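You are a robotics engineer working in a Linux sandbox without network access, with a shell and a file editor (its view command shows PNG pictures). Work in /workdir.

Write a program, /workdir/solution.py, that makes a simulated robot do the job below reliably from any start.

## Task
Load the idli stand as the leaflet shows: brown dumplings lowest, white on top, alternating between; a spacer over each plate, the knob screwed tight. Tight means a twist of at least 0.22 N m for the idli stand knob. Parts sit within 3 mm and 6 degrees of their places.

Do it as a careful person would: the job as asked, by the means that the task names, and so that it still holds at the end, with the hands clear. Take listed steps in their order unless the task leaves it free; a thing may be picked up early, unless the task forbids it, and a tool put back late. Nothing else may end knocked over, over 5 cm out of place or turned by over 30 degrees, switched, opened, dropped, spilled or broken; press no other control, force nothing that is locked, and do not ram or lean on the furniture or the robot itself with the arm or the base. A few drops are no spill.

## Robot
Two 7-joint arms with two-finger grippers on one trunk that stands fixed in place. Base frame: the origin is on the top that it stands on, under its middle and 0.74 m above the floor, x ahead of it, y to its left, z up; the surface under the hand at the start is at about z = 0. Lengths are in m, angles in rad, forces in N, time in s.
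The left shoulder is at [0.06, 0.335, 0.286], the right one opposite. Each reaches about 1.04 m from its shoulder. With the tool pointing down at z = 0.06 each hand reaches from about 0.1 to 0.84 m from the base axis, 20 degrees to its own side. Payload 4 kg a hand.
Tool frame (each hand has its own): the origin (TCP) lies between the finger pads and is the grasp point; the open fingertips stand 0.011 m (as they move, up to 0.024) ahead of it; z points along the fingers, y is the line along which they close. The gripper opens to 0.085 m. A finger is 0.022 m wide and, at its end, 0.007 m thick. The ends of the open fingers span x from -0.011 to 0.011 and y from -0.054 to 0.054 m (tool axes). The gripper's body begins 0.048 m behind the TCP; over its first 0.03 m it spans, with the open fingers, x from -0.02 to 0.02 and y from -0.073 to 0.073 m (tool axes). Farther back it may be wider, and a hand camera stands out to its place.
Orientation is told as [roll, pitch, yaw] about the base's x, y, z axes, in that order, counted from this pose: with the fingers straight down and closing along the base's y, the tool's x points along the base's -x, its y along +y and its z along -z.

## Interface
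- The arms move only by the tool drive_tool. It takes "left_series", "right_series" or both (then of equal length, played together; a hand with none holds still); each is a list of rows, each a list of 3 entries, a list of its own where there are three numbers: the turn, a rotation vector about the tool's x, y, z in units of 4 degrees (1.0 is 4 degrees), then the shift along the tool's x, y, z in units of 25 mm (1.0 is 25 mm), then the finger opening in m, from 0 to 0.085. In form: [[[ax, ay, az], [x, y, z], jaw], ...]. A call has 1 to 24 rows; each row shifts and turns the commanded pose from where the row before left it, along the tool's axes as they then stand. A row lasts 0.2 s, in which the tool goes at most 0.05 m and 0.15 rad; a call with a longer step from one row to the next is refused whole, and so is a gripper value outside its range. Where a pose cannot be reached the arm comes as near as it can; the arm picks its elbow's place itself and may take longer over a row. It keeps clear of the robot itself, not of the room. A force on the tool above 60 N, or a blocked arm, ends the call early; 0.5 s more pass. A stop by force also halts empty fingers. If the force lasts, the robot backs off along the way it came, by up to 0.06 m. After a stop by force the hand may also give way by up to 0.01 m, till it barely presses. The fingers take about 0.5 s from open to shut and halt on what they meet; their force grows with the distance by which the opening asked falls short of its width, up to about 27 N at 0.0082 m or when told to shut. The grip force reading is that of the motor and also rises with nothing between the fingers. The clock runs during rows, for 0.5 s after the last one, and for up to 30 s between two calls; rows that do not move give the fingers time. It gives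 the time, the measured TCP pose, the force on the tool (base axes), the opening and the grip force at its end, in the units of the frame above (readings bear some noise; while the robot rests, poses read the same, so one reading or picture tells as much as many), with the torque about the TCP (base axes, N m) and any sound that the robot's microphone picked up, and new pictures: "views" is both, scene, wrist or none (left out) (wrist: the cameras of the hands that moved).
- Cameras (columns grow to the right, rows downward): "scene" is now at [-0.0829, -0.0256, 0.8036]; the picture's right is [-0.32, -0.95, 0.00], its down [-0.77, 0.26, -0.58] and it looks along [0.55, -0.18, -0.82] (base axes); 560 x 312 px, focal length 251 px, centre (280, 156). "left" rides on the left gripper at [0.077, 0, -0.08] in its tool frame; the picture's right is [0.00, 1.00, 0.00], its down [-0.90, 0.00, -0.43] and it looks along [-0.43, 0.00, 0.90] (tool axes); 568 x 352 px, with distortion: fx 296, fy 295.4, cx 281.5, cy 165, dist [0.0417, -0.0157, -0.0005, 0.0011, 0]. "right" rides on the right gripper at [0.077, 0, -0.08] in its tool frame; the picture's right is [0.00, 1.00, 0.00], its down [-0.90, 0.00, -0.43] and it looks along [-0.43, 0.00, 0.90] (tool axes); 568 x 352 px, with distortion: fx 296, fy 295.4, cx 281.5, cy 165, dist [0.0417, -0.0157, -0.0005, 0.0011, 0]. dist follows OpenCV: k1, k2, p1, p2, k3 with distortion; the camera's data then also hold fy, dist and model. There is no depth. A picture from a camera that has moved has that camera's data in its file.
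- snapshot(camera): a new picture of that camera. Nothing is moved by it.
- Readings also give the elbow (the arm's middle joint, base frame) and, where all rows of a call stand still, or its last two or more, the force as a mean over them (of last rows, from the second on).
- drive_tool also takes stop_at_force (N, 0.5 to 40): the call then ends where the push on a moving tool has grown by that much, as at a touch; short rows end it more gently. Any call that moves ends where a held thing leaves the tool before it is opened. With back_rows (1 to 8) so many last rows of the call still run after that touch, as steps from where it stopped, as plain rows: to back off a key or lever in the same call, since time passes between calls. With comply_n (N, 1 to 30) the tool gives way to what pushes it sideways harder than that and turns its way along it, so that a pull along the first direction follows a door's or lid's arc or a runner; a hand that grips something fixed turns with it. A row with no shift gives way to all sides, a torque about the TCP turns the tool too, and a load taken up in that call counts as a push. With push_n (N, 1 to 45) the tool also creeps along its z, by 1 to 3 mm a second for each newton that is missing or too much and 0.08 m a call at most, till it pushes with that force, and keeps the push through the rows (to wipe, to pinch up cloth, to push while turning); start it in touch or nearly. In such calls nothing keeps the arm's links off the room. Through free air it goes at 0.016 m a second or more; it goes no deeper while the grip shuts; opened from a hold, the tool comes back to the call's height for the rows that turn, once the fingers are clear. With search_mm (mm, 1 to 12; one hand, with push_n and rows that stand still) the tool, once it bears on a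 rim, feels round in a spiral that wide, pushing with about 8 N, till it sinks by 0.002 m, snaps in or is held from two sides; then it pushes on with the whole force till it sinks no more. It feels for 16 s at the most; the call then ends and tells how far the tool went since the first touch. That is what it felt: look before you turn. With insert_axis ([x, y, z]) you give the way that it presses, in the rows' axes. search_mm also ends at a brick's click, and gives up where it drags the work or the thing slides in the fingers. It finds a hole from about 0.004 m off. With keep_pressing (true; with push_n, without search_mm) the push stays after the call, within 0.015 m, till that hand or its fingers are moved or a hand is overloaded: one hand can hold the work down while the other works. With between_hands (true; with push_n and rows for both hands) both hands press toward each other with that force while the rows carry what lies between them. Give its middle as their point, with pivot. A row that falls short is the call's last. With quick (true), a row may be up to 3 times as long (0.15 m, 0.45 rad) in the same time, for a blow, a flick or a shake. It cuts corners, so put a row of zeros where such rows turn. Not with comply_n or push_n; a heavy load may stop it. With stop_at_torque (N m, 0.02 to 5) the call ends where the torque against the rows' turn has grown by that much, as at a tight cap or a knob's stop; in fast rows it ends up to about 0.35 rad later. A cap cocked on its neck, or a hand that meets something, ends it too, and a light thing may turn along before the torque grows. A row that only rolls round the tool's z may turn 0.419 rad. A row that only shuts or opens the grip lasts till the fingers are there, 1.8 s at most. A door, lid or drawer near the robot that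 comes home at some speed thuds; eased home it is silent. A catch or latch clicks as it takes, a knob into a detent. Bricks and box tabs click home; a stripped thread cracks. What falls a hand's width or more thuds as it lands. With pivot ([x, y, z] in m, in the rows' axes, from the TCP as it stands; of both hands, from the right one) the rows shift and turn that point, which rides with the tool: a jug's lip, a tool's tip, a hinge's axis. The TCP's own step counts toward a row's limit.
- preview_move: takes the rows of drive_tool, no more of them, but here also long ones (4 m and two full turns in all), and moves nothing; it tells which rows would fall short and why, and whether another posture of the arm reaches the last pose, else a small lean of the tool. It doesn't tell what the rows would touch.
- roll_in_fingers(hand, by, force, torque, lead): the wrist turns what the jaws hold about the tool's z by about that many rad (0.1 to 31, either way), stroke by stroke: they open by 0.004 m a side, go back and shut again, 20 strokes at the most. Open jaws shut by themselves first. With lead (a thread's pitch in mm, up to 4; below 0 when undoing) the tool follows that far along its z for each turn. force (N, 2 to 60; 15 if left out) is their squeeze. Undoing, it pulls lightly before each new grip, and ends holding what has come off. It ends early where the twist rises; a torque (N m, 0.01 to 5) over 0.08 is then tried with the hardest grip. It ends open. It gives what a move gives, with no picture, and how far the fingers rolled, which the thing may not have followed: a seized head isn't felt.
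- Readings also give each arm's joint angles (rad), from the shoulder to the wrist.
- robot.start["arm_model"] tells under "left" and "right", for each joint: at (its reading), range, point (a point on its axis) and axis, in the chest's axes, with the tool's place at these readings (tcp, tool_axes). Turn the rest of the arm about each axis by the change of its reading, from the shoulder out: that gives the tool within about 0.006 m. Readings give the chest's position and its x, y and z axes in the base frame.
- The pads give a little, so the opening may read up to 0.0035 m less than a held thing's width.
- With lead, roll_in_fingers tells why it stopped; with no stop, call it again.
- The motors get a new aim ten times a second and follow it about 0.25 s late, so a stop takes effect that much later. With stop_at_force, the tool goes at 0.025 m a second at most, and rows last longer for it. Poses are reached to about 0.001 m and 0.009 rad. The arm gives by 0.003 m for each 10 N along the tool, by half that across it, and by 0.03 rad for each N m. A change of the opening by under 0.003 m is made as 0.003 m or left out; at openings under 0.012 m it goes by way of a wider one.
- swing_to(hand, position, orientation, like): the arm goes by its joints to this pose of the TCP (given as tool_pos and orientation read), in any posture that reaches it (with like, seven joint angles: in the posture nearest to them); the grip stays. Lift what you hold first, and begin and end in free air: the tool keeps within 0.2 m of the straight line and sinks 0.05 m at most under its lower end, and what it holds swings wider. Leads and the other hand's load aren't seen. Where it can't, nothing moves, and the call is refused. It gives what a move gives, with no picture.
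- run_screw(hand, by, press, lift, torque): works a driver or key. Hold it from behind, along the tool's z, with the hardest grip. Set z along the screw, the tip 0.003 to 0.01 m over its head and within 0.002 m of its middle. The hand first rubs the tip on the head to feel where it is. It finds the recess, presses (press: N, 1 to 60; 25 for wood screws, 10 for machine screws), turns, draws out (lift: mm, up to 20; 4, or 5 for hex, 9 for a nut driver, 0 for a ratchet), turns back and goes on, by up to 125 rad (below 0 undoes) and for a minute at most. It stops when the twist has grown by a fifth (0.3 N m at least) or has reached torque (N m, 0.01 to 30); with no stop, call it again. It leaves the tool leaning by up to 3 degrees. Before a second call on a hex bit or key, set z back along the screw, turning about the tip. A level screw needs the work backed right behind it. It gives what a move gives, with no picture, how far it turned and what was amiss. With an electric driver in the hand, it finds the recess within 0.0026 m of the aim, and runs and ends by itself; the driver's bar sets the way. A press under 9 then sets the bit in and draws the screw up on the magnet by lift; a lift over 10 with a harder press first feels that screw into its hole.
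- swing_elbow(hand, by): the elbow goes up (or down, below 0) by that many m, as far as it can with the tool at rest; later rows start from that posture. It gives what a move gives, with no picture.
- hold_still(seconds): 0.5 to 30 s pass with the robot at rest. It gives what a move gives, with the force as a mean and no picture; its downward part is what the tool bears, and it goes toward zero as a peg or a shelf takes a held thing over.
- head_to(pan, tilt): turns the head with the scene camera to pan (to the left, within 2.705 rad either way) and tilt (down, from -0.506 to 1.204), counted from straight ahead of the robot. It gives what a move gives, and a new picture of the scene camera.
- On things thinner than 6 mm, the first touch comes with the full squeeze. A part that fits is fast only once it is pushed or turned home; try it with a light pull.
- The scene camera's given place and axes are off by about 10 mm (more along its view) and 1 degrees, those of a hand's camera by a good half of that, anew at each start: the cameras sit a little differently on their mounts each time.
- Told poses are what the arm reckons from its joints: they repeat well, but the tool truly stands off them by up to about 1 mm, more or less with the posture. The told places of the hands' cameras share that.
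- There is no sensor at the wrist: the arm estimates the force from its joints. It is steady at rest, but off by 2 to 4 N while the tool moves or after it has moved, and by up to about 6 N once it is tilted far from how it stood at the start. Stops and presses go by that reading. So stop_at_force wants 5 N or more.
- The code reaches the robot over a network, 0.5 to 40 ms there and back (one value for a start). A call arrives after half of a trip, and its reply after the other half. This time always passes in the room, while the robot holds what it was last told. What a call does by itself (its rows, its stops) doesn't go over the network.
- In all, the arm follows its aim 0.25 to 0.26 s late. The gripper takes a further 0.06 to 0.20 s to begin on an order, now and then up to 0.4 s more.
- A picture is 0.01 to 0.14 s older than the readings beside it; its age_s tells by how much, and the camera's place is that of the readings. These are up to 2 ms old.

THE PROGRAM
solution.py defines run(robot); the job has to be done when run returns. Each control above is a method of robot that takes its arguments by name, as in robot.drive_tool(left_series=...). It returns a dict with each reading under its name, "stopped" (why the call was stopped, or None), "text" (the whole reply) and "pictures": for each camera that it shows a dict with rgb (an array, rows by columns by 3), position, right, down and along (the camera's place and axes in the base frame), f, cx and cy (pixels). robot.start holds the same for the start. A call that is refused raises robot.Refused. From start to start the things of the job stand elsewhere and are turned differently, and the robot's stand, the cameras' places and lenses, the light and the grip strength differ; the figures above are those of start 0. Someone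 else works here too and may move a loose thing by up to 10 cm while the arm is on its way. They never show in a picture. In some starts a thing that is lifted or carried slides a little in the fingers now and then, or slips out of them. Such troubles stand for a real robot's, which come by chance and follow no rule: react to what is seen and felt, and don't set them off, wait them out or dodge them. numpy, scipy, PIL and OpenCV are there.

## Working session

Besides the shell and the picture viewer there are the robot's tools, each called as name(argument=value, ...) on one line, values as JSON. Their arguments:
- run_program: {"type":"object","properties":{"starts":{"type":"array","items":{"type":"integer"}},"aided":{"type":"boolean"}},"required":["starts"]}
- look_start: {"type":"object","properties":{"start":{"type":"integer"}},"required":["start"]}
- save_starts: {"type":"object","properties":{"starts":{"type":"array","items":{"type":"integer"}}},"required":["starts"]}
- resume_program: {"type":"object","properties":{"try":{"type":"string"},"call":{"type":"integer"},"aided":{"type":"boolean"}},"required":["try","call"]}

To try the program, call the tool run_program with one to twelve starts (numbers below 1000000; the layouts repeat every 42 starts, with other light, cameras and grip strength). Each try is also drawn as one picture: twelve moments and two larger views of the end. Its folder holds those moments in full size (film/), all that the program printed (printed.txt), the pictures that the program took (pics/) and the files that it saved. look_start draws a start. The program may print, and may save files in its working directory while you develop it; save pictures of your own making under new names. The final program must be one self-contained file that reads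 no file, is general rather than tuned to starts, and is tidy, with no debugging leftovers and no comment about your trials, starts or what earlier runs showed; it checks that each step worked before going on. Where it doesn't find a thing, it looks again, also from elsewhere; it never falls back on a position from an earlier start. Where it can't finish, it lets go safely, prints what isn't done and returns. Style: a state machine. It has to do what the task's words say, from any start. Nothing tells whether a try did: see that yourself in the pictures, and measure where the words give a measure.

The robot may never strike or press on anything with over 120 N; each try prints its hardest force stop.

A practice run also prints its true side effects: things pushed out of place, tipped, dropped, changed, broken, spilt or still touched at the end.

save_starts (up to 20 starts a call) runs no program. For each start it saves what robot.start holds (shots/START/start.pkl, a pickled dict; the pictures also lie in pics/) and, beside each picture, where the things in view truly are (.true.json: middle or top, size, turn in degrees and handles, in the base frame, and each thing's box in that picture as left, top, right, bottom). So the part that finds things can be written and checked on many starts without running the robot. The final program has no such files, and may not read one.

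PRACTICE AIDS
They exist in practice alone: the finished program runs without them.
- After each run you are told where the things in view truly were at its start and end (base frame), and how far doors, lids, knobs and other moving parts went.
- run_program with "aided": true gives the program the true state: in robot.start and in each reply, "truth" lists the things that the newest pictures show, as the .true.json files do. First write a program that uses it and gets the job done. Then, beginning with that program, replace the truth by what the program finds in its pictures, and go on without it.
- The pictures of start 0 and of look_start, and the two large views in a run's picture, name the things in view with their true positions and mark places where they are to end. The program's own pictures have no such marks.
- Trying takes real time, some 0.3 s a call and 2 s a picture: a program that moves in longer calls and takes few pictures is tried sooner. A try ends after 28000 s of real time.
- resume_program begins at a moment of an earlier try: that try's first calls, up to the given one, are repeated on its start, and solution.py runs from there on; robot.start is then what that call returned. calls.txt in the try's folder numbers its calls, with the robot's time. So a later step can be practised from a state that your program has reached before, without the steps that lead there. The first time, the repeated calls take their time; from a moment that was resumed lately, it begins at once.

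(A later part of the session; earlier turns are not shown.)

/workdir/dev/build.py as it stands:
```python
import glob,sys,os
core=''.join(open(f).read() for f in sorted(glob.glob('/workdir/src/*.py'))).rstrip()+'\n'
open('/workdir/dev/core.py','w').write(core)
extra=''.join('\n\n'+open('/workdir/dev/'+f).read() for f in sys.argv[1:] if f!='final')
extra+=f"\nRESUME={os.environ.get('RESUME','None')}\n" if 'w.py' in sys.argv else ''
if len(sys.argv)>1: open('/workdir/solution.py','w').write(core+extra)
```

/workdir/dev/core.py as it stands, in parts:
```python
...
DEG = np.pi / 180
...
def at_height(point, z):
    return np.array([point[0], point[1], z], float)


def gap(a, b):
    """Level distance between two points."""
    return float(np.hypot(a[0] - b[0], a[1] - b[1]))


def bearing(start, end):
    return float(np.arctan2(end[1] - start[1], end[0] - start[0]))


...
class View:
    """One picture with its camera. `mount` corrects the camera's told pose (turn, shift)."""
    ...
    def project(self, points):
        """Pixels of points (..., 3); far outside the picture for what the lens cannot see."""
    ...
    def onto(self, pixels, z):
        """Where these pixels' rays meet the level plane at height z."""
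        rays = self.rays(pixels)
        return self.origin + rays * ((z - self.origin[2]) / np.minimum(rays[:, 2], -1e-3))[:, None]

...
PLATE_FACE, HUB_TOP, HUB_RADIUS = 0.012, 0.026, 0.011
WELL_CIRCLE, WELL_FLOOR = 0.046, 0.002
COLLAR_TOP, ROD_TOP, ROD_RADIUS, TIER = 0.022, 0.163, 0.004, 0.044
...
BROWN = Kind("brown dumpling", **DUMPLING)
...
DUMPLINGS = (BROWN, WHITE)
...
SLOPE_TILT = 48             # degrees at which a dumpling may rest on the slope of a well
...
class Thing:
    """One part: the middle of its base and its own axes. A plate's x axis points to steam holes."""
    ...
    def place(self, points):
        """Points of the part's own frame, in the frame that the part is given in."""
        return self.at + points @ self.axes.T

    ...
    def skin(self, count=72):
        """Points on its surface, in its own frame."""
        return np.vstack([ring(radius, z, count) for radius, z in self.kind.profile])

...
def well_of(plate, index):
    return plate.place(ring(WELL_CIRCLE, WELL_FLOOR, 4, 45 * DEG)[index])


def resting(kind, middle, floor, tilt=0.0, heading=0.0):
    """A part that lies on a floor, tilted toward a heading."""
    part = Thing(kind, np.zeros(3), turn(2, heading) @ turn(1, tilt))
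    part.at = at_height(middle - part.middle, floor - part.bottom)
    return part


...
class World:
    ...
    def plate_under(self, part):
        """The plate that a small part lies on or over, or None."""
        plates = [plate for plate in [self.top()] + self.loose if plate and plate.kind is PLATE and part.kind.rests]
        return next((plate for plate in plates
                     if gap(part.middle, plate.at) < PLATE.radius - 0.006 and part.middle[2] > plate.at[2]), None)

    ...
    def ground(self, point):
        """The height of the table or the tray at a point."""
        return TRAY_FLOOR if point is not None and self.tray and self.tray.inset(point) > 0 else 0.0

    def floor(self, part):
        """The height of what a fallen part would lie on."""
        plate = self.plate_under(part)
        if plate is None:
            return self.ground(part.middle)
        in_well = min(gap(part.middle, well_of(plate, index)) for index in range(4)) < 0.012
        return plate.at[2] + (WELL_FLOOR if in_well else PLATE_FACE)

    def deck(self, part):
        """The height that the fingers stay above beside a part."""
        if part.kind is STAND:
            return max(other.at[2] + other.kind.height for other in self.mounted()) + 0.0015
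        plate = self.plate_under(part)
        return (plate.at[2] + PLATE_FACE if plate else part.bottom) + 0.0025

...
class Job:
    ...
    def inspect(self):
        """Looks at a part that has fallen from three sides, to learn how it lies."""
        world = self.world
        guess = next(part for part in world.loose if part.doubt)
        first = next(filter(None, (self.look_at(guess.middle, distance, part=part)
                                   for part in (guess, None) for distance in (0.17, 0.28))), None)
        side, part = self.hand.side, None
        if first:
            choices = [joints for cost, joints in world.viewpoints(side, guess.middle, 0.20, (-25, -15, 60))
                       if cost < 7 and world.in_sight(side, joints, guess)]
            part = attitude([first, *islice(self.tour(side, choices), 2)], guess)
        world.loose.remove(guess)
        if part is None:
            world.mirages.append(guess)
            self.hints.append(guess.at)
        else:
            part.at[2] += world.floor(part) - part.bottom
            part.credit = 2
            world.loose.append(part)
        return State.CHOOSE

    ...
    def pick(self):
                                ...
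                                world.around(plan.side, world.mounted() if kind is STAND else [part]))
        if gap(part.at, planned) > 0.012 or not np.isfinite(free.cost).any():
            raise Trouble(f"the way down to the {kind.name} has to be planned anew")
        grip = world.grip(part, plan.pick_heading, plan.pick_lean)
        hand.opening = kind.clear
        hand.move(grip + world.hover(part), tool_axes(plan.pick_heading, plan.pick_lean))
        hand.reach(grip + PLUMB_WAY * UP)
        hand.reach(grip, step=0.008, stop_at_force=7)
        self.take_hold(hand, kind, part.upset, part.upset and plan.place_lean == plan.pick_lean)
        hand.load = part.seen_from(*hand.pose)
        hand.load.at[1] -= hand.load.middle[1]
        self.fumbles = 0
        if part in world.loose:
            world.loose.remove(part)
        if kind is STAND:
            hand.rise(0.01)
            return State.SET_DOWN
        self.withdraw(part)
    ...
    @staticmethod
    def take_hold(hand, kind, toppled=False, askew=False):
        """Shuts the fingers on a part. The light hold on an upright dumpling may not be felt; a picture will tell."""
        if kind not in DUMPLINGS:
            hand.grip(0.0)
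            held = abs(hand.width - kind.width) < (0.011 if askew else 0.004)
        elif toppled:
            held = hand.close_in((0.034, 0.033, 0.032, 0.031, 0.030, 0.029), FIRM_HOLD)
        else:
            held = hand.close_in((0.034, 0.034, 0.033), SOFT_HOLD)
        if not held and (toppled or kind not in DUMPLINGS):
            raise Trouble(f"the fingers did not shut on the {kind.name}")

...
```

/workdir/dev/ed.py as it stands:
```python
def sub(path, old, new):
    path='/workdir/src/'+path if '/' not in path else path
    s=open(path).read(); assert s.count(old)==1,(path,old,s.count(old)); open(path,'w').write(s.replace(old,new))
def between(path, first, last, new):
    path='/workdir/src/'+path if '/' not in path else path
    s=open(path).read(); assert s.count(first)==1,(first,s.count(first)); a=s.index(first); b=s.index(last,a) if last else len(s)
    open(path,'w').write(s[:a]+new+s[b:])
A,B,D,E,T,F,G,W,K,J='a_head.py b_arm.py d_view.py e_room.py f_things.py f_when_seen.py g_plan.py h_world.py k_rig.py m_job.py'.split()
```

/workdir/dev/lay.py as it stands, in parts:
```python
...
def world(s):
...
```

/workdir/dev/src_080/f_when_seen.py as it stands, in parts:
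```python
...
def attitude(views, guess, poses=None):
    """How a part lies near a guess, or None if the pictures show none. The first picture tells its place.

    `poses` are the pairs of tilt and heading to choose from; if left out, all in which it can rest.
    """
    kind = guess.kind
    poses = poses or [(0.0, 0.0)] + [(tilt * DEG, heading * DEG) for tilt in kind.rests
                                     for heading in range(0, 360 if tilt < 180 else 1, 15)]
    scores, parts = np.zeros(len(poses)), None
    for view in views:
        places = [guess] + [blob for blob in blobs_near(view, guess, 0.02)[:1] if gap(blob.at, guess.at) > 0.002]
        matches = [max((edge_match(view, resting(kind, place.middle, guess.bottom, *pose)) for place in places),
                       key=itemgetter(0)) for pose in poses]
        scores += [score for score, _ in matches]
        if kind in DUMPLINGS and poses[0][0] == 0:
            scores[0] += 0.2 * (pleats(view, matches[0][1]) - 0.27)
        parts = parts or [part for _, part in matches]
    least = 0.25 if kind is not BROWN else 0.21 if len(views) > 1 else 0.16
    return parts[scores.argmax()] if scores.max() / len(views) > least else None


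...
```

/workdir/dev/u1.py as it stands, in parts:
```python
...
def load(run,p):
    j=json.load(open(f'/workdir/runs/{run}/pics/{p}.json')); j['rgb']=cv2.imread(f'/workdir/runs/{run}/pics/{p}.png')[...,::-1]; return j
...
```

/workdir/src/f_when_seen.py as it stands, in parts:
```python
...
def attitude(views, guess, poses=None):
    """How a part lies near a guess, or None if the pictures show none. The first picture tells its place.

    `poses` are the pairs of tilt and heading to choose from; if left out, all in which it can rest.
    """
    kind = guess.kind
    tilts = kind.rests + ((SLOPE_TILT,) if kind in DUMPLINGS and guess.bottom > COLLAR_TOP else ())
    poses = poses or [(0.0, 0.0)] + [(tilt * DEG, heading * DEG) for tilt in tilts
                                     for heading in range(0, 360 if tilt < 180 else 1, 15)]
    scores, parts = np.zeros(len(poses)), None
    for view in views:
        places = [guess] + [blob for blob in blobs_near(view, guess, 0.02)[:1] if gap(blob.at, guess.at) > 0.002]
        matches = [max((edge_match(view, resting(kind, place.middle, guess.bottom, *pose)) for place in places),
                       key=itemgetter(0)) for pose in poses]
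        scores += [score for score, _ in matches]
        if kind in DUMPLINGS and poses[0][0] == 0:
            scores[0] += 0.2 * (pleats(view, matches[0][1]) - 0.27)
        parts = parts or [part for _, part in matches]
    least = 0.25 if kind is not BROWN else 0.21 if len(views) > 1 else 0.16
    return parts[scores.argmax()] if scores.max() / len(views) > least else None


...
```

```bash
cd /workdir/dev; cat dry1.txt; cat dry.py; cat u3.py; sed -n 1,149p ../src/f_things.py
```

```text
30 OK  32s worst 4.2 sw 64 rrrrrrrrlllllrrllll [0.341 0.122] ['spacer', 'knob']
31 OK  30s worst 4.9 sw 67 rrrllrrrrrrrrrrrrrr [ 0.345 -0.233] ['spacer', 'knob']
37 FAIL 66s worst 7.5 sw 70 rrlrrrrrrrrrllrrrr [0.082 0.166] stand !#18:no way found t !#18:no way found t !#18:no way found t ['knob']
import sys,time,os
os.environ['OMP_NUM_THREADS']='1'; os.environ['OPENBLAS_NUM_THREADS']='1'
sys.path.insert(0,'/workdir/dev'); os.chdir('/workdir/dev')
from lay import *
np.set_printoptions(precision=3,suppress=True,linewidth=200)

Job.done=property(lambda s:len(s.placed),lambda s,n:setattr(s,'placed',dict(zip(RECIPE[:n],s.world.stack))))
class FH(Hand):
    def __init__(s,side,arm,j): s.side=side; s.arm=arm; s.j=j; s.load=None; s.mount=np.zeros(6); s.w=0.085; s.swings=0
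    joints=property(lambda s:s.j); pose=property(lambda s:s.arm.forward(s.j)[:2]); width=property(lambda s:s.w)
    def swing(s,j): s.j=j; s.swings+=1
def cached(s):
    f=f'/tmp/lay{s}.pkl'
    if not os.path.exists(f):
        st,W=world(s); pickle.dump(({k:st[k] for k in('arm_model','chest position')},[(p.centre,p.heading,p.size) for p in(W.table,W.leaflet,W.tray)],[(t.kind.name,t.at,t.axes) for t in W.loose+[W.stand]]),open(f,'wb'))
    st,P,T=pickle.load(open(f,'rb')); W=World({h:Arm(st,h) for h in SIDES}); K={k.name:k for k in(PLATE,SPACER,KNOB,BROWN,WHITE,STAND)}
    W.table,W.leaflet,W.tray=[Patch(*p) for p in P]; T=[Thing(K[n],a,x) for n,a,x in T]; W.stand=T[-1]; W.loose=T[:-1]
    W.choose_parking()
    D=[t for t in W.loose if t.kind in DUMPLINGS]
    P=W.tray.local([t.at for t in D])[:,:2]; G=np.c_[(np.round(P[:,0]/0.0685-0.5)+0.5),np.round(P[:,1]/0.0685)]*0.0685
    W.tray.centre=W.tray.world(np.r_[(P-G).mean(0)+0.003,0])
    for x in (-1.5,-0.5,0.5,1.5):
        for y in (-1,0,1):
            p=W.tray.world((x*0.0685,y*0.0685,0.004))
            if all(gap(p,t.at)>0.035 for t in D): W.loose.append(Thing(BROWN if W.lacking(BROWN)>0 else WHITE,p))
    rng=np.random.default_rng(s); made=[]
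    for k in (PLATE,SPACER,KNOB):
        while W.lacking(k)>0:
            t=Thing(k,W.stand.at.copy()); S=np.array(W.free_spots(t,t.at,40)); S=S[W.table.local(S)[:,1]<0.15]; t.at=S[rng.integers(len(S))]; W.loose.append(t); made.append(k.name)
    return W,made
def mk(s):
    W,made=cached(s); return fake(W),made
def fake(W):
    job=Job.__new__(Job)
    class R: pass
    job.rig=R(); job.rig.hands={h:FH(h,W.arms[h],W.parked[h]) for h in SIDES}
    job.world=W; job.hand=job.rig.hands['right']; job.plan=None; job.done=job.tries=job.fumbles=job.troubles=0; job.hints=[]; job.cut_off=[]; job.forget=lambda p:None; job.written_off=99; job.unsure=job.astray=job.tight=job.review_due=False
    return job
def dry(s,verbose=False):
    job,made=mk(s); W=job.world; t0=time.time(); out=[]; worst=0; sides=''
    while job.done<len(RECIPE) and job.tries<3 and len(out)<8:
        try:
            t1=time.time(); job.choose(); p=job.plan
            if verbose: print(job.done,p.part.kind.name,p.side,round(p.pick_lean/DEG),round(p.cost,1),p.part.at,p.goal.at,round(time.time()-t1,1))
            job.travel(p.side,p.pick_joints); h=job.hand
            pos,ax=h.pose; h.load=p.part.seen_from(pos-W.hover(p.part),ax); h.w=p.part.kind.width
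            if p.part is W.stand: W.stand.at=p.goal.at; out.append('stand'); h.load=None; h.w=.085; h.j=p.place_joints; continue
            W.loose.remove(p.part)
            try: job.travel(p.side,p.place_joints)
            except Trouble: W.loose.append(p.part); raise
            finally: h.load=None; h.w=0.085
            worst=max(worst,p.cost); sides+=p.side[0].upper() if job.blind() and p.part.kind is not PLATE else p.side[0]
            if job.building(): W.stack.append(p.goal); job.done+=1; job.tries=0
            else: W.loose.append(p.goal); out.append(f'stage#{job.done}:{p.part.kind.name[:5]}')
        except Trouble as e: job.tries+=1; out.append(f'!#{job.done}:{str(e)[:14]}')
    print(s,'OK ' if job.done==len(RECIPE) else 'FAIL',f'{time.time()-t0:.0f}s worst {worst:.1f} sw {sum(h.swings for h in job.rig.hands.values())}',sides,W.stand.at[:2],*out,made or '',flush=True)
if __name__=='__main__':
    A=[int(a) for a in sys.argv[1:] if a.isdigit()]
    if 'v' in sys.argv: dry(A[0],True)
    else:
        from multiprocessing import Pool
        with Pool(2) as P: P.map(dry,A or range(30),1)
from u1 import *
import core
for trip in (['200_right','203_right','207_right'],['299_left','301_left','304_left'],['362_left','365_left','368_left'],['429_left','432_left','435_left']):
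    V=[View(load('080_start31',p)) for p in trip]
    at=V[0].onto([V[0].project(np.array([0.303,-0.265,0.044]))],0.04)[0]
    g=Thing(BROWN,at_height(at,0.024)); p=attitude(V,g); print(trip[0],p and (round(p.tilt/DEG),round(bearing((0,0),p.axes[:,2])/DEG),p.middle))

# ---------------------------------------------------------------- the parts

PLATE_FACE, HUB_TOP, HUB_RADIUS = 0.012, 0.026, 0.011
WELL_CIRCLE, WELL_FLOOR = 0.046, 0.002
COLLAR_TOP, ROD_TOP, ROD_RADIUS, TIER = 0.022, 0.163, 0.004, 0.044
ROD_SHOULDER = 0.152        # above it the rod is a thinner thread
STEAM_HOLES = np.vstack([ring(0.052, PLATE_FACE, 4), ring(0.064, PLATE_FACE, 4, 6 * DEG),
                         ring(0.064, PLATE_FACE, 4, -6 * DEG)])


@dataclass(frozen=True)
class Kind:
    """A kind of part: its shape and how it is held."""
    name: str
    profile: tuple          # (radius, height) points of its outline, from the base up
    rough: float            # how far the true outline strays from that
    width: float            # between the fingers when held
    clear: float            # the opening with which the fingers go round it
    bite: float             # how far above its base the fingers end
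    leans: tuple            # leans of the tool in degrees, the best first
    rests: tuple = ()       # tilts in degrees at which it lies when it has toppled

    @property
    def radius(self):
        return max(r for r, _ in self.profile)

    @property
    def waist(self):
        """The height at which it is widest."""
        return float(np.mean([z for r, z in self.profile if r == self.radius]))

    @property
    def height(self):
        return self.profile[-1][1]


DUMPLING = dict(profile=((0.011, 0), (0.0160, 0.005), (0.0178, 0.012), (0.0158, 0.019), (0.009, 0.027), (0.001, 0.033)),
                rough=0.0007, width=0.035, clear=0.048, bite=0.0075, leans=(0, 10, -10, 20, -20, 30, -30, 40, 50),
                rests=(73, 92, 135))
PLATE = Kind("plate", ((0.066, 0), (0.082, PLATE_FACE - 0.001), (0.082, PLATE_FACE), (HUB_RADIUS, HUB_TOP)),
             0.0001, 0.022, 0.044, 0.0147, (40, 47, 34, 54, 61, 68))
SPACER = Kind("spacer", ((0.011, 0), (0.011, 0.018)),
              0.0001, 0.022, 0.042, 0.003, (40, 47, 34, 54, 61, 20, 0, -20, 68), (90,))
KNOB = Kind("knob", ((0.0105, 0), (0.018, 0.014), (0.018, 0.025), (0.016, 0.027)),
            0.0005, 0.0355, 0.054, 0.008, (0, 20, -20, 40, -35, 55, 66), (62, 90, 180))
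BROWN = Kind("brown dumpling", **DUMPLING)
WHITE = Kind("white dumpling", **DUMPLING)
STAND = Kind("stand", ((0.062, 0), (0.062, 0.003), (HUB_RADIUS, COLLAR_TOP)), 0.0001, 0.007, 0.040, 0.130, (47, 54, 61))
DUMPLINGS = (BROWN, WHITE)
SPACER_FACE = ring(SPACER.radius, SPACER.height, 72)
SLOPE_TILT = 48             # degrees at which a dumpling may rest on the slope of a well


@dataclass(eq=False)
class Thing:
    """One part: the middle of its base and its own axes. A plate's x axis points to steam holes."""
    kind: Kind
    at: np.ndarray
    axes: np.ndarray = field(default_factory=lambda: np.eye(3))
    doubt: bool = False     # whether it has fallen, and has not been looked at closely since
    credit: int = 1         # how many pictures may fail to show it before it counts as gone

    @property
    def yaw(self):
        return bearing((0, 0), self.axes[:, 0])

    @property
    def tilt(self):
        return float(np.arccos(np.clip(self.axes[2, 2], -1, 1)))

    @property
    def middle(self):
        return self.place(self.kind.waist * UP)

    @property
    def bottom(self):
        """The height of its lowest point."""
        sine = np.sin(self.tilt)
        return self.at[2] + min(z * self.axes[2, 2] - radius * sine for radius, z in self.kind.profile)

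    @property
    def upset(self):
        """Whether it has toppled, or may have."""
        return self.doubt or self.tilt > 30 * DEG

    def place(self, points):
        """Points of the part's own frame, in the frame that the part is given in."""
        return self.at + points @ self.axes.T

    def moved(self, motion):
        """The part after a shift (first three numbers) and a turn about its middle (last three)."""
        spin = rotation(motion[3:])
        return Thing(self.kind, self.middle + motion[:3] + spin @ (self.at - self.middle), spin @ self.axes)

    def seen_from(self, position, axes):
        return Thing(self.kind, (self.at - position) @ axes, axes.T @ self.axes)

    def carried_to(self, position, axes):
        return Thing(self.kind, position + axes @ self.at, axes @ self.axes)

    def skin(self, count=72):
        """Points on its surface, in its own frame."""
        return np.vstack([ring(radius, z, count) for radius, z in self.kind.profile])

    def posts(self):
        """Upright cylinders (x, y, radius, top) that hold it."""
        x, y, z = self.at
        if self.kind is PLATE:
            return [(x, y, PLATE.radius, z + PLATE_FACE), (x, y, HUB_RADIUS, z + HUB_TOP)]
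        if self.kind is STAND:
            return [(x, y, STAND.radius, 0.008), (x, y, 0.035, 0.016), (x, y, HUB_RADIUS, COLLAR_TOP),
                    (x, y, ROD_RADIUS, ROD_TOP)]
        points = self.place(self.skin(12))
        return [(*self.middle[:2], np.hypot(*(points - self.middle)[:, :2].T).max(), points[:, 2].max())]

    def balls(self):
        """Balls that hold it, for when it is carried."""
        if self.kind is PLATE:
            rim = np.vstack([ring(0.071, 0.008, 16), ring(0.035, 0.008, 6)])
            return np.c_[self.place(rim), np.full(len(rim), 0.012)]
        if self.kind is STAND:
            return np.c_[self.place(ring(0.052, 0.010, 12)), np.full(12, 0.010)]
        return np.array([[*self.middle, self.kind.radius + 0.002]])


def well_of(plate, index):
    return plate.place(ring(WELL_CIRCLE, WELL_FLOOR, 4, 45 * DEG)[index])


def resting(kind, middle, floor, tilt=0.0, heading=0.0):
    """A part that lies on a floor, tilted toward a heading."""
    part = Thing(kind, np.zeros(3), turn(2, heading) @ turn(1, tilt))
    part.at = at_height(middle - part.middle, floor - part.bottom)
    return part


def finger_drop(kind, lean):
    """How far below the TCP the fingers' lowest corner is while they hold this kind of part."""
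    return fingertip(kind.width) * np.cos(lean) + 0.011 * np.abs(np.sin(lean))


def grip_offset(kind, heading, lean):
    """From the middle of a part's base to the TCP, with the pads' lowest corner on the part's axis."""
    axes = tool_axes(heading, lean)
    corner = -0.011 * np.clip(lean / (35 * DEG), -1, 1)
    offset = -axes[..., 0] * corner - axes[..., 2] * fingertip(kind.width)
    offset[..., 2] = kind.bite + finger_drop(kind, lean)
    return offset
```

```bash
cd /workdir/dev; ./py build.py; ./py u3.py; cat dry1.txt; ls ../ | head -30; ls -d ../*/080_start37* ../080_start37* 2>/dev/null; cat u1.py | head -30
```

```text
200_right (0, 0, array([ 0.30387484, -0.2705256 ,  0.036     ]))
299_left (48, 135, array([ 0.2967233 , -0.2761993 ,  0.04057423]))
362_left (48, 45, array([ 0.29680432, -0.27402617,  0.04057423]))
429_left (48, 105, array([ 0.29626902, -0.27348235,  0.04057423]))
30 OK  32s worst 4.2 sw 64 rrrrrrrrlllllrrllll [0.341 0.122] ['spacer', 'knob']
31 OK  30s worst 4.9 sw 67 rrrllrrrrrrrrrrrrrr [ 0.345 -0.233] ['spacer', 'knob']
37 FAIL 66s worst 7.5 sw 70 rrlrrrrrrrrrllrrrr [0.082 0.166] stand !#18:no way found t !#18:no way found t !#18:no way found t ['knob']
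32 OK  25s worst 5.5 sw 71 rrrrrrrrrrrrrrrrrrrl [ 0.317 -0.233] stage#18:knob ['knob']
33 OK  28s worst 4.9 sw 66 rrrrrrrrrrrrrrrrrrr [ 0.345 -0.226] ['spacer', 'spacer', 'knob']
dev
pics
runs
shots
solution.py
src
start0
../runs/080_start37
from core import *
import json,types
def load(run,p):
    j=json.load(open(f'/workdir/runs/{run}/pics/{p}.json')); j['rgb']=cv2.imread(f'/workdir/runs/{run}/pics/{p}.png')[...,::-1]; return j
def trunk(v): return Rig.masked(types.SimpleNamespace(hands={}),v)
def show(s): return s and f"at {(s.thing.at*1e3).round(1)} shown {s.shown:.2f} sup {s.support:.2f} red {s.inside['redness']:.2f} yel {s.inside['yellowness']:.2f} dl {s.contrast('light'):.2f} dw {s.contrast('warmth'):.2f} rec {recognised(s)} conf {confirmed(s)}"
if __name__=='__main__':
    ims=[]
    for run,ps,ats in(('080_start41',['232_right','279_left','296_left','320_right','344_left','367_right','387_left','408_right'],[(0.086,0.067),(0.053,0.209)]),('080_start33',['170_right','184_right','205_right','207_right'],[(0.202,-0.515)])):
      for p in ps:
        v=trunk(View(load(run,p)))
        for at in ats:
            t=Thing(SPACER,np.array([*at,0.])); print(p,at,'shows',v.shows(v.project(t.middle)),show(fit(v,t,STANDING,0.007)))
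        print('   spot',[show(s) for s in spot(v,SPACER,lambda _:0.0)])
        im=v.rgb[...,::-1].copy(); im[v.hidden>0]//=2; ims.append(im)
    cv2.imwrite('m1.png',np.vstack([np.hstack(ims[i:i+3]) for i in (0,3,8)]))
```

```bash
cd /workdir/dev; cat > u4.py <<'E'
from u1 import *
rows=[]
for trip in (['200_right','203_right','207_right'],['299_left','301_left','304_left'],['362_left','365_left','368_left'],['429_left','432_left','435_left']):
    V=[View(load('080_start31',p)) for p in trip]
    at=V[0].onto([V[0].project(np.array([0.303,-0.265,0.044]))],0.04)[0]
    g=Thing(BROWN,at_height(at,0.024)); p=attitude(V,g)
    ims=[]
    for v in V:
        c=v.project(np.array([0.300,-0.270,0.04])); im=cv2.resize(v.rgb[...,::-1].copy(),None,fx=3,fy=3,interpolation=cv2.INTER_CUBIC)
        im=cv2.copyMakeBorder(im,300,300,300,300,0)
        im2=im.copy()
        sk=v.project(p.place(p.skin(36)))*3+301
        cv2.polylines(im2,[cv2.convexHull(sk.astype(np.int32))],True,(0,255,0),1)
        cv2.circle(im2,tuple(sk[-1].astype(int)),3,(0,0,255),1)
        x,y=(c*3+300).astype(int); ims+= [im2[y-150:y+150,x-170:x+170]]
    rows.append(np.hstack(ims))
cv2.imwrite('m1.png',np.vstack(rows))
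E
./py u4.py; grep -v "^ " ../runs/080_start31/printed.txt | head -40; cat ../runs/080_start37/printed.txt | head -30
```

```text
PICK: the plate slipped
CARRY: the right arm's swing was stopped (stopped (right hand): the held thing left the tool; the commanded pose is now the measured one)
PICK: the brown dumpling slipped
CARRY: the brown dumpling does not sit in the fingers as it did
CHECK: brown dumpling of tier 1 is not seen in its place
CARRY: the brown dumpling does not sit in the fingers as it did
CHECK: brown dumpling of tier 1 is not seen in its place
CARRY: the brown dumpling does not sit in the fingers as it did
CHECK: brown dumpling of tier 1 is not seen in its place
CARRY: the brown dumpling does not sit in the fingers as it did
CHECK: brown dumpling of tier 1 is not seen in its place
CARRY: the brown dumpling does not sit in the fingers as it did
CHECK: brown dumpling of tier 1 is not seen in its place
CARRY: the brown dumpling does not sit in the fingers as it did
Not done: brown dumpling of tier 1, brown dumpling of tier 1, brown dumpling of tier 1, plate of tier 2, spacer of tier 2, brown dumpling of tier 2, white dumpling of tier 2, brown dumpling of tier 2, white dumpling of tier 2, plate of tier 3, spacer of tier 3, white dumpling of tier 3, white dumpling of tier 3, white dumpling of tier 3, white dumpling of tier 3, the knob
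PICK: the brown dumpling slipped
Not done: brown dumpling of tier 1, brown dumpling of tier 1, brown dumpling of tier 1, plate of tier 2, spacer of tier 2, brown dumpling of tier 2, white dumpling of tier 2, brown dumpling of tier 2, white dumpling of tier 2, plate of tier 3, spacer of tier 3, white dumpling of tier 3, white dumpling of tier 3, white dumpling of tier 3, white dumpling of tier 3, the knob
```

View /workdir/dev/m1.png

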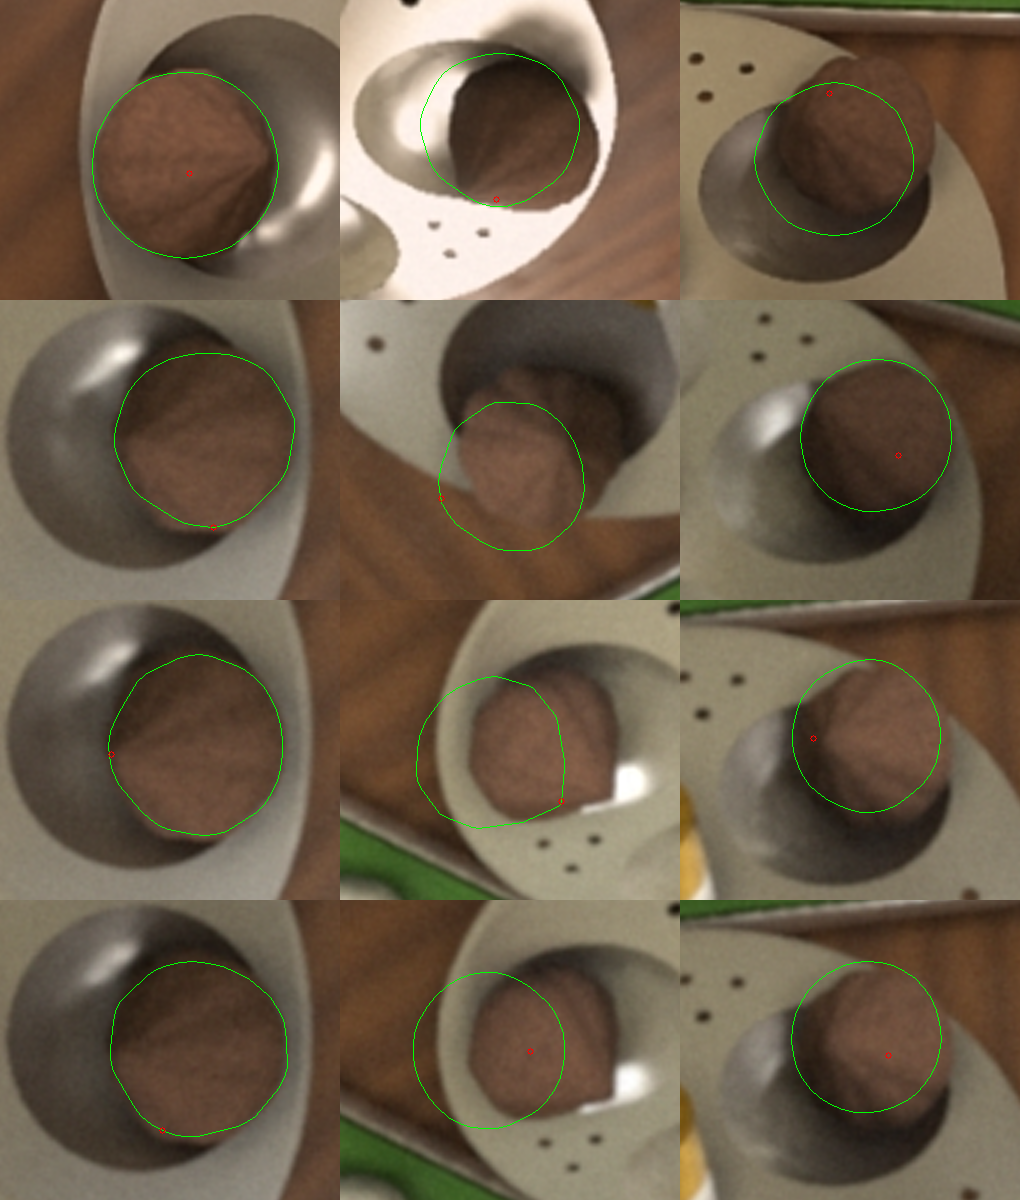

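```bash
cd /workdir/dev; cat ../src/k_rig.py | sed -n 1,200p; cat dry1.txt
```

```text
# ---------------------------------------------------------------- moving and looking

ARM_GIVE = 0.0006           # m by which the commanded pose leads the tool for each N of push
SOFT_HOLD = 0.45            # N of grip force that empty fingers at rest do not read
FIRM_HOLD = 1.2             # N of grip force that hold a dumpling however it lies
MOTOR_RUNS = 4.0            # N of grip force that moving fingers may read
STILL = (np.zeros(3), np.zeros(3))


class Trouble(Exception):
    """A step did not go as planned; the state machine looks again and tries anew."""


SETBACKS = (Trouble, ValueError, cv2.error)     # a fit to a hopeless picture may end in a numeric error


def finger_hulls(opening):
    """Corner points, in the tool frame, of convex pieces that cover the fingers in a picture."""
    tip, half = fingertip(opening), opening / 2
    pad = [(x, half + y, tip - z) for x in (-0.0115, 0.0115) for y in (-0.0005, 0.008) for z in (-0.0005, 0.04)]
    link = [(x, y, z) for x in (-0.015, 0.015) for y, z in (
        (half + 0.002, tip - 0.022), (half + 0.016, tip - 0.018), (0.075, -0.055), (half + 0.002, -0.06))]
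    return [np.array(piece) * (1, side, 1) for piece in (pad, link) for side in (-1, 1)]


class Hand:
    """One arm with its gripper and camera."""

    def __init__(self, rig, side):
        self.rig, self.side = rig, side
        self.arm = Arm(rig.robot.start, side)
        self.mount = None       # the correction of the camera's told pose, once measured
        self.load = None        # the part that it holds, in the tool frame
        self.opening = 0.085
        self.aim = self.pose

    def reading(self, name):
        return np.array(self.rig.state[f"{self.side}_{name}"], float)

    @property
    def pose(self):
        return self.reading("tool_pos"), axes_from_angles(self.reading("orientation"))

    @property
    def joints(self):
        return self.reading("joint angles")

    @property
    def width(self):
        return float(self.reading("width"))

    @property
    def bears(self):
        """The downward force on the tool."""
        return -self.reading("ft_force")[2]

    @property
    def held(self):
        """The part that it holds, in the base frame."""
        return self.load.carried_to(*self.pose)

    def feels_load(self):
        """Whether the fingers press on something."""
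        if self.load.kind in DUMPLINGS:
            return self.squeeze(self.opening)
        return self.width > 0.005 and self.reading("grasp_force") > 10

    def balls(self):
        return np.vstack([hand_balls(self.width)] + ([self.load.balls()] if self.load else []))

    def play(self, rows, **options):
        """Drives rows of (turn, shift) in tool axes; returns why they were stopped, or None."""
        series = [[np.divide(spin, 4 * DEG).tolist(), np.divide(shift, 0.025).tolist(), self.opening]
                  for spin, shift in rows]
        stopped = None
        while series and not stopped:
            stopped = self.rig.call("drive_tool", **{f"{self.side}_series": series[:24]}, **options)["stopped"]
            series = series[24:]
        if stopped and self.load and "left the tool" in stopped:
            self.aim = self.pose
            raise Trouble(f"the {self.load.kind.name} slipped")
        return stopped

    def move(self, position, axes=None, step=0.025, **options):
        """Goes straight to a pose. Returns why the move was stopped, or None."""
        start, start_axes = self.aim
        axes = start_axes if axes is None else axes
        spin = rotation_vector(start_axes.T @ axes)
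        count = max(1, int(np.ceil(max(np.linalg.norm(position - start) / step, np.linalg.norm(spin) / 0.1))))
        stopped = self.play([(spin / count, (position - start) / count @ start_axes @ rotation(spin * i / count))
                             for i in range(count)], **options)
        there = np.linalg.norm(self.pose[0] - position) < 0.004 and not stopped
        self.aim = (np.array(position), axes) if there else self.pose
        return stopped

    def rise(self, height, **options):
        return self.move(self.aim[0] + height * UP, **options)

    def reach(self, target, axes=None, point=np.zeros(3), within=0.0006, **options):
        """Brings a point of the tool frame to a target, and corrects what the readings show to be left."""
        axes = self.aim[1] if axes is None else axes
        stopped = self.move(target - axes @ point, axes, **options)
        for tolerance in (0.012, 0.006, 0.004):
            error = target - self.pose[0] - self.pose[1] @ point
            if stopped or np.linalg.norm(error) > tolerance:
                raise Trouble(f"the {self.side} hand did not get there ({stopped or 'it fell short'})")
            if np.abs(error).max() < within:
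                break
            stopped = self.move(self.aim[0] + 0.8 * error)

    def grip(self, opening):
        self.opening = float(opening)
        self.play([STILL] * 2)

    def squeeze(self, opening, least=SOFT_HOLD):
        """Closes on something soft and gives the fingers time to come to rest; whether they then feel it."""
        self.opening = opening
        forces = []
        for count in (8, 2, 2, 2, 2):
            forces = [] if self.play([STILL] * count) else forces + [self.reading("grasp_force")]
            if len(forces) > 1 and least < max(forces) and max(forces[-2:]) < MOTOR_RUNS:
                return True
        return len(forces) > 2 and min(forces) > least

    def close_in(self, openings, least):
        """Tries these openings on something soft, by steps that cannot crush it, till the fingers feel it."""
        for opening in openings:
            self.grip(0.041)
            self.grip(0.0375)
            if self.squeeze(opening, least):
                return True
        return False

    def roll(self, angle, step=0.4, **options):
        """Turns about the tool's z, with any push built up first. Returns whether a rising twist stopped it."""
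        count = int(np.ceil(abs(angle) / step))
        push = options.get("push_n", 0)
        still = [STILL] * (4 if push else 0)
        stopped = self.play(still + [(angle / count * UP, np.zeros(3)) for _ in range(count)], **options)
        position, axes = self.pose
        self.aim = (position if stopped else position + ARM_GIVE * push * axes[:, 2] if push else self.aim[0]), axes
        return bool(stopped) and "torque" in stopped

    def twist_after(self, angle):
        """Turns a little about the tool's z, and reads the torque about the upright that the tool then bears."""
        self.roll(angle)
        return self.reading("wrist_torque")[2]

    def roll_left(self, direction):
        """How far the wrist can still roll that way (+1 or -1) about the tool's z."""
        ends = np.sort(self.arm.limits[6] * self.arm.sign[6] * direction)
        return ends[1] - 0.15 - self.joints[6] * self.arm.sign[6] * direction

    def press_down(self, force):
        self.play([STILL] * 4, push_n=force, insert_axis=(-UP @ self.pose[1]).tolist())
        self.aim = self.pose[0] - ARM_GIVE * force * UP, self.aim[1]

    def nudge_down(self, force):
        """Presses down for a moment, then eases off."""
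        before = self.pose[0][2]
        self.press_down(force)
        if self.pose[0][2] < before - 0.003:
            self.aim = self.pose[0], self.aim[1]
        else:
            self.rise(ARM_GIVE * force)

    def is_held_down(self, in_the_air):
        """Whether what the fingers hold resists a light pull; `in_the_air` is what the tool bears when it does not."""
        for _ in range(5):
            self.rise(0.003)
            if self.bears > in_the_air + 7:
                self.rise(-0.003)
                return True
        return False

    def swing(self, joints, splits=2):
        """Goes to a posture by the joints; in halves where the whole is refused."""
        position, axes = self.arm.forward(joints)[:2]
        try:
            reply = self.rig.call("swing_to", hand=self.side, position=position.tolist(),
                                  orientation=angles_from_axes(axes).tolist(), like=joints.tolist())
        except Trouble:
            if not splits:
                raise
            for stop in ((self.joints + joints) / 2, joints):
                self.swing(stop, splits - 1)
            return
        self.aim = position, axes
        if reply["stopped"] or np.linalg.norm(self.pose[0] - position) > 0.008:
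            self.aim = self.pose
            raise Trouble(f"the {self.side} arm's swing was stopped ({reply['stopped']})")

    def look(self):
        view = self.close_up(self.rig.robot.snapshot(camera=self.side)["pictures"][self.side])
        return self.rig.masked(view, self)

    def close_up(self, picture):
        """A picture of this hand's camera, in which only the fingers count as being in the way."""
        view, (position, axes) = View(picture, self.mount), self.pose
30 OK  32s worst 4.2 sw 64 rrrrrrrrlllllrrllll [0.341 0.122] ['spacer', 'knob']
31 OK  30s worst 4.9 sw 67 rrrllrrrrrrrrrrrrrr [ 0.345 -0.233] ['spacer', 'knob']
37 FAIL 66s worst 7.5 sw 70 rrlrrrrrrrrrllrrrr [0.082 0.166] stand !#18:no way found t !#18:no way found t !#18:no way found t ['knob']
32 OK  25s worst 5.5 sw 71 rrrrrrrrrrrrrrrrrrrl [ 0.317 -0.233] stage#18:knob ['knob']
33 OK  28s worst 4.9 sw 66 rrrrrrrrrrrrrrrrrrr [ 0.345 -0.226] ['spacer', 'spacer', 'knob']
34 OK  35s worst 4.3 sw 69 rrrrlrrrrrrrrlllrrl [ 0.393 -0.061] ['knob']
35 OK  36s worst 7.9 sw 74 lllllrrlrlrllrrrrrl [ 0.223 -0.221] ['knob']
38 OK  29s worst 6.6 sw 60 rrrrrrrrrrrrrrrrrrr [ 0.281 -0.256] ['spacer', 'spacer', 'knob']
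```

```bash
cd /workdir/dev; cat > e11.py <<'E'
from ed import *
sub(F, "    tilts = kind.rests + ((SLOPE_TILT,) if kind in DUMPLINGS and guess.bottom > COLLAR_TOP else ())\n", "")
sub(F, "for tilt in tilts\n", "for tilt in kind.rests\n")
sub(T, "SLOPE_TILT = 48             # degrees at which a dumpling may rest on the slope of a well\n", "")
sub(T, "WELL_CIRCLE, WELL_FLOOR = 0.046, 0.002\n", "WELL_CIRCLE, WELL_FLOOR = 0.046, 0.002\nWELL_SLOPE, SLOPE_TILT = (0.008, 0.024), 40 * DEG   # how far off a well's middle a part is on its slope, and its lean\n")
between(W, "    def floor(self, part):", "    def deck(self, part):", '''    def nearest_well(self, part):
        """The middle of the nearest well of the plate that a part lies on, or None."""
        plate = self.plate_under(part)
        return plate and min((well_of(plate, index) for index in range(4)), key=lambda well: gap(well, part.middle))

    def floor(self, part):
        """The height of what a fallen part would lie on."""
        well = self.nearest_well(part)
        if well is None:
            return self.ground(part.middle)
        return well[2] + np.interp(gap(well, part.middle), WELL_SLOPE, (0, PLATE_FACE - WELL_FLOOR))

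    def settled(self, part):
        """A fallen part, put on what it lies on. If it stands on the slope of a well, it leans into the well."""
        well, pose = self.nearest_well(part), (part.tilt, bearing((0, 0), part.axes[:, 2]))
        if well is not None and not part.upset and WELL_SLOPE[0] < gap(well, part.middle) < WELL_SLOPE[1]:
            pose = SLOPE_TILT, bearing(part.middle, well)
        return resting(part.kind, part.middle, self.floor(part), *pose)

''')
sub(J, '''            part.at[2] += world.floor(part) - part.bottom
            part.credit = 2
            world.loose.append(part)
''', '''            world.loose.append(world.settled(part))
            world.loose[-1].credit = 2
''')
sub(J, "        self.take_hold(hand, kind, part.upset, part.upset and plan.place_lean == plan.pick_lean)\n",
       "        self.take_hold(hand, kind, part.upset or self.tries > 4, part.upset and plan.place_lean == plan.pick_lean)\n")
sub(J, "def take_hold(hand, kind, toppled=False, askew=False):", "def take_hold(hand, kind, firmly=False, askew=False):")
sub(J, "        elif toppled:\n", "        elif firmly:\n")
sub(J, "if not held and (toppled or kind not in DUMPLINGS):", "if not held and (firmly or kind not in DUMPLINGS):")
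E
./py e11.py; ./py build.py; ls ../runs/080_start37 | head; cat lay.py; ./py dry.py 37 v
```

```text
calls.txt
film
film.png
pics
printed.txt
solution.py
import json,pickle,numpy as np
from core import *
from u1 import load,trunk
KINDS={'idli stand foot':STAND,'idli plate':PLATE,'brass spacer':SPACER,'ragi dumpling':BROWN,'rice dumpling':WHITE,'idli stand knob':KNOB}
def from_truth(t):
    k=KINDS[t['name']]; return Thing(k,at_height(t['centre'],0 if k is STAND else t['centre'][2]-k.height/2),turn(2,np.radians(t['yaw'])))
def layout(s):
    th={}
    for c in ('scene','left','right'):
        for t in json.load(open(f'/workdir/shots/{s}/pics/000_{c}.true.json'))['things']:
            if t['name'] in KINDS: th[(t['name'],tuple(t['centre']))]=t
    return [from_truth(t) for t in th.values()]
def world(s):
    st=pickle.load(open(f'/workdir/shots/{s}/start.pkl','rb'))
    V=[trunk(View(load(f'080_start{s}',p+'_scene'))) for p in('001','004','005','006')]
    W=World({h:Arm(st,h) for h in SIDES})
    W.table,W.leaflet=find_leaflet(V,find_table(V)); W.tray=find_tray(V,W.table.centre,0.7,0.006)
    L=layout(s); W.stand=[t for t in L if t.kind is STAND][0]; W.loose=[t for t in L if t.kind is not STAND]
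    W.choose_parking()
    return st,W
0 stand right 47 0.3 [0.082 0.206 0.   ] [0.082 0.166 0.   ] 2.1
0 plate right 47 0.7 [0.258 0.428 0.   ] [0.082 0.166 0.022] 1.2
1 spacer right 40 1.8 [0.315 0.232 0.   ] [0.082 0.166 0.048] 1.5
2 brown dumpling left 50 7.5 [0.328 0.099 0.005] [0.049 0.199 0.024] 14.5
3 brown dumpling right 10 4.5 [ 0.3   -0.103  0.005] [0.049 0.133 0.024] 2.3
4 brown dumpling right 10 2.8 [0.386 0.022 0.005] [0.115 0.133 0.024] 1.8
5 brown dumpling right 20 3.3 [ 0.376 -0.045  0.005] [0.115 0.199 0.024] 2.9
6 plate right 40 0.6 [0.471 0.438 0.   ] [0.082 0.166 0.066] 1.8
7 spacer right 40 1.8 [0.329 0.296 0.   ] [0.082 0.166 0.092] 2.0
8 brown dumpling right 10 4.1 [0.462 0.08  0.005] [0.036 0.166 0.068] 1.7
9 white dumpling right 10 2.8 [0.318 0.032 0.005] [0.082 0.12  0.068] 1.8
10 brown dumpling right 10 2.9 [ 0.444 -0.054  0.005] [0.128 0.166 0.068] 1.8
11 white dumpling right -20 4.2 [ 0.307 -0.035  0.004] [0.082 0.212 0.068] 1.6
12 plate left 40 1.6 [0.558 0.669 0.   ] [0.082 0.166 0.11 ] 1.1
13 spacer left 40 2.9 [0.4   0.571 0.   ] [0.082 0.166 0.136] 2.5
14 white dumpling right 10 2.9 [0.395 0.09  0.005] [0.049 0.133 0.112] 1.9
15 white dumpling right 10 3.0 [ 0.368 -0.11   0.004] [0.115 0.133 0.112] 1.6
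16 white dumpling right 20 3.3 [0.45  0.019 0.004] [0.115 0.199 0.112] 1.6
17 white dumpling right 30 4.0 [ 0.434 -0.122  0.005] [0.049 0.199 0.112] 1.3
37 FAIL 65s worst 7.5 sw 70 rrlrrrrrrrrrllrrrr [0.082 0.166] stand !#18:no way found t !#18:no way found t !#18:no way found t ['knob']
```

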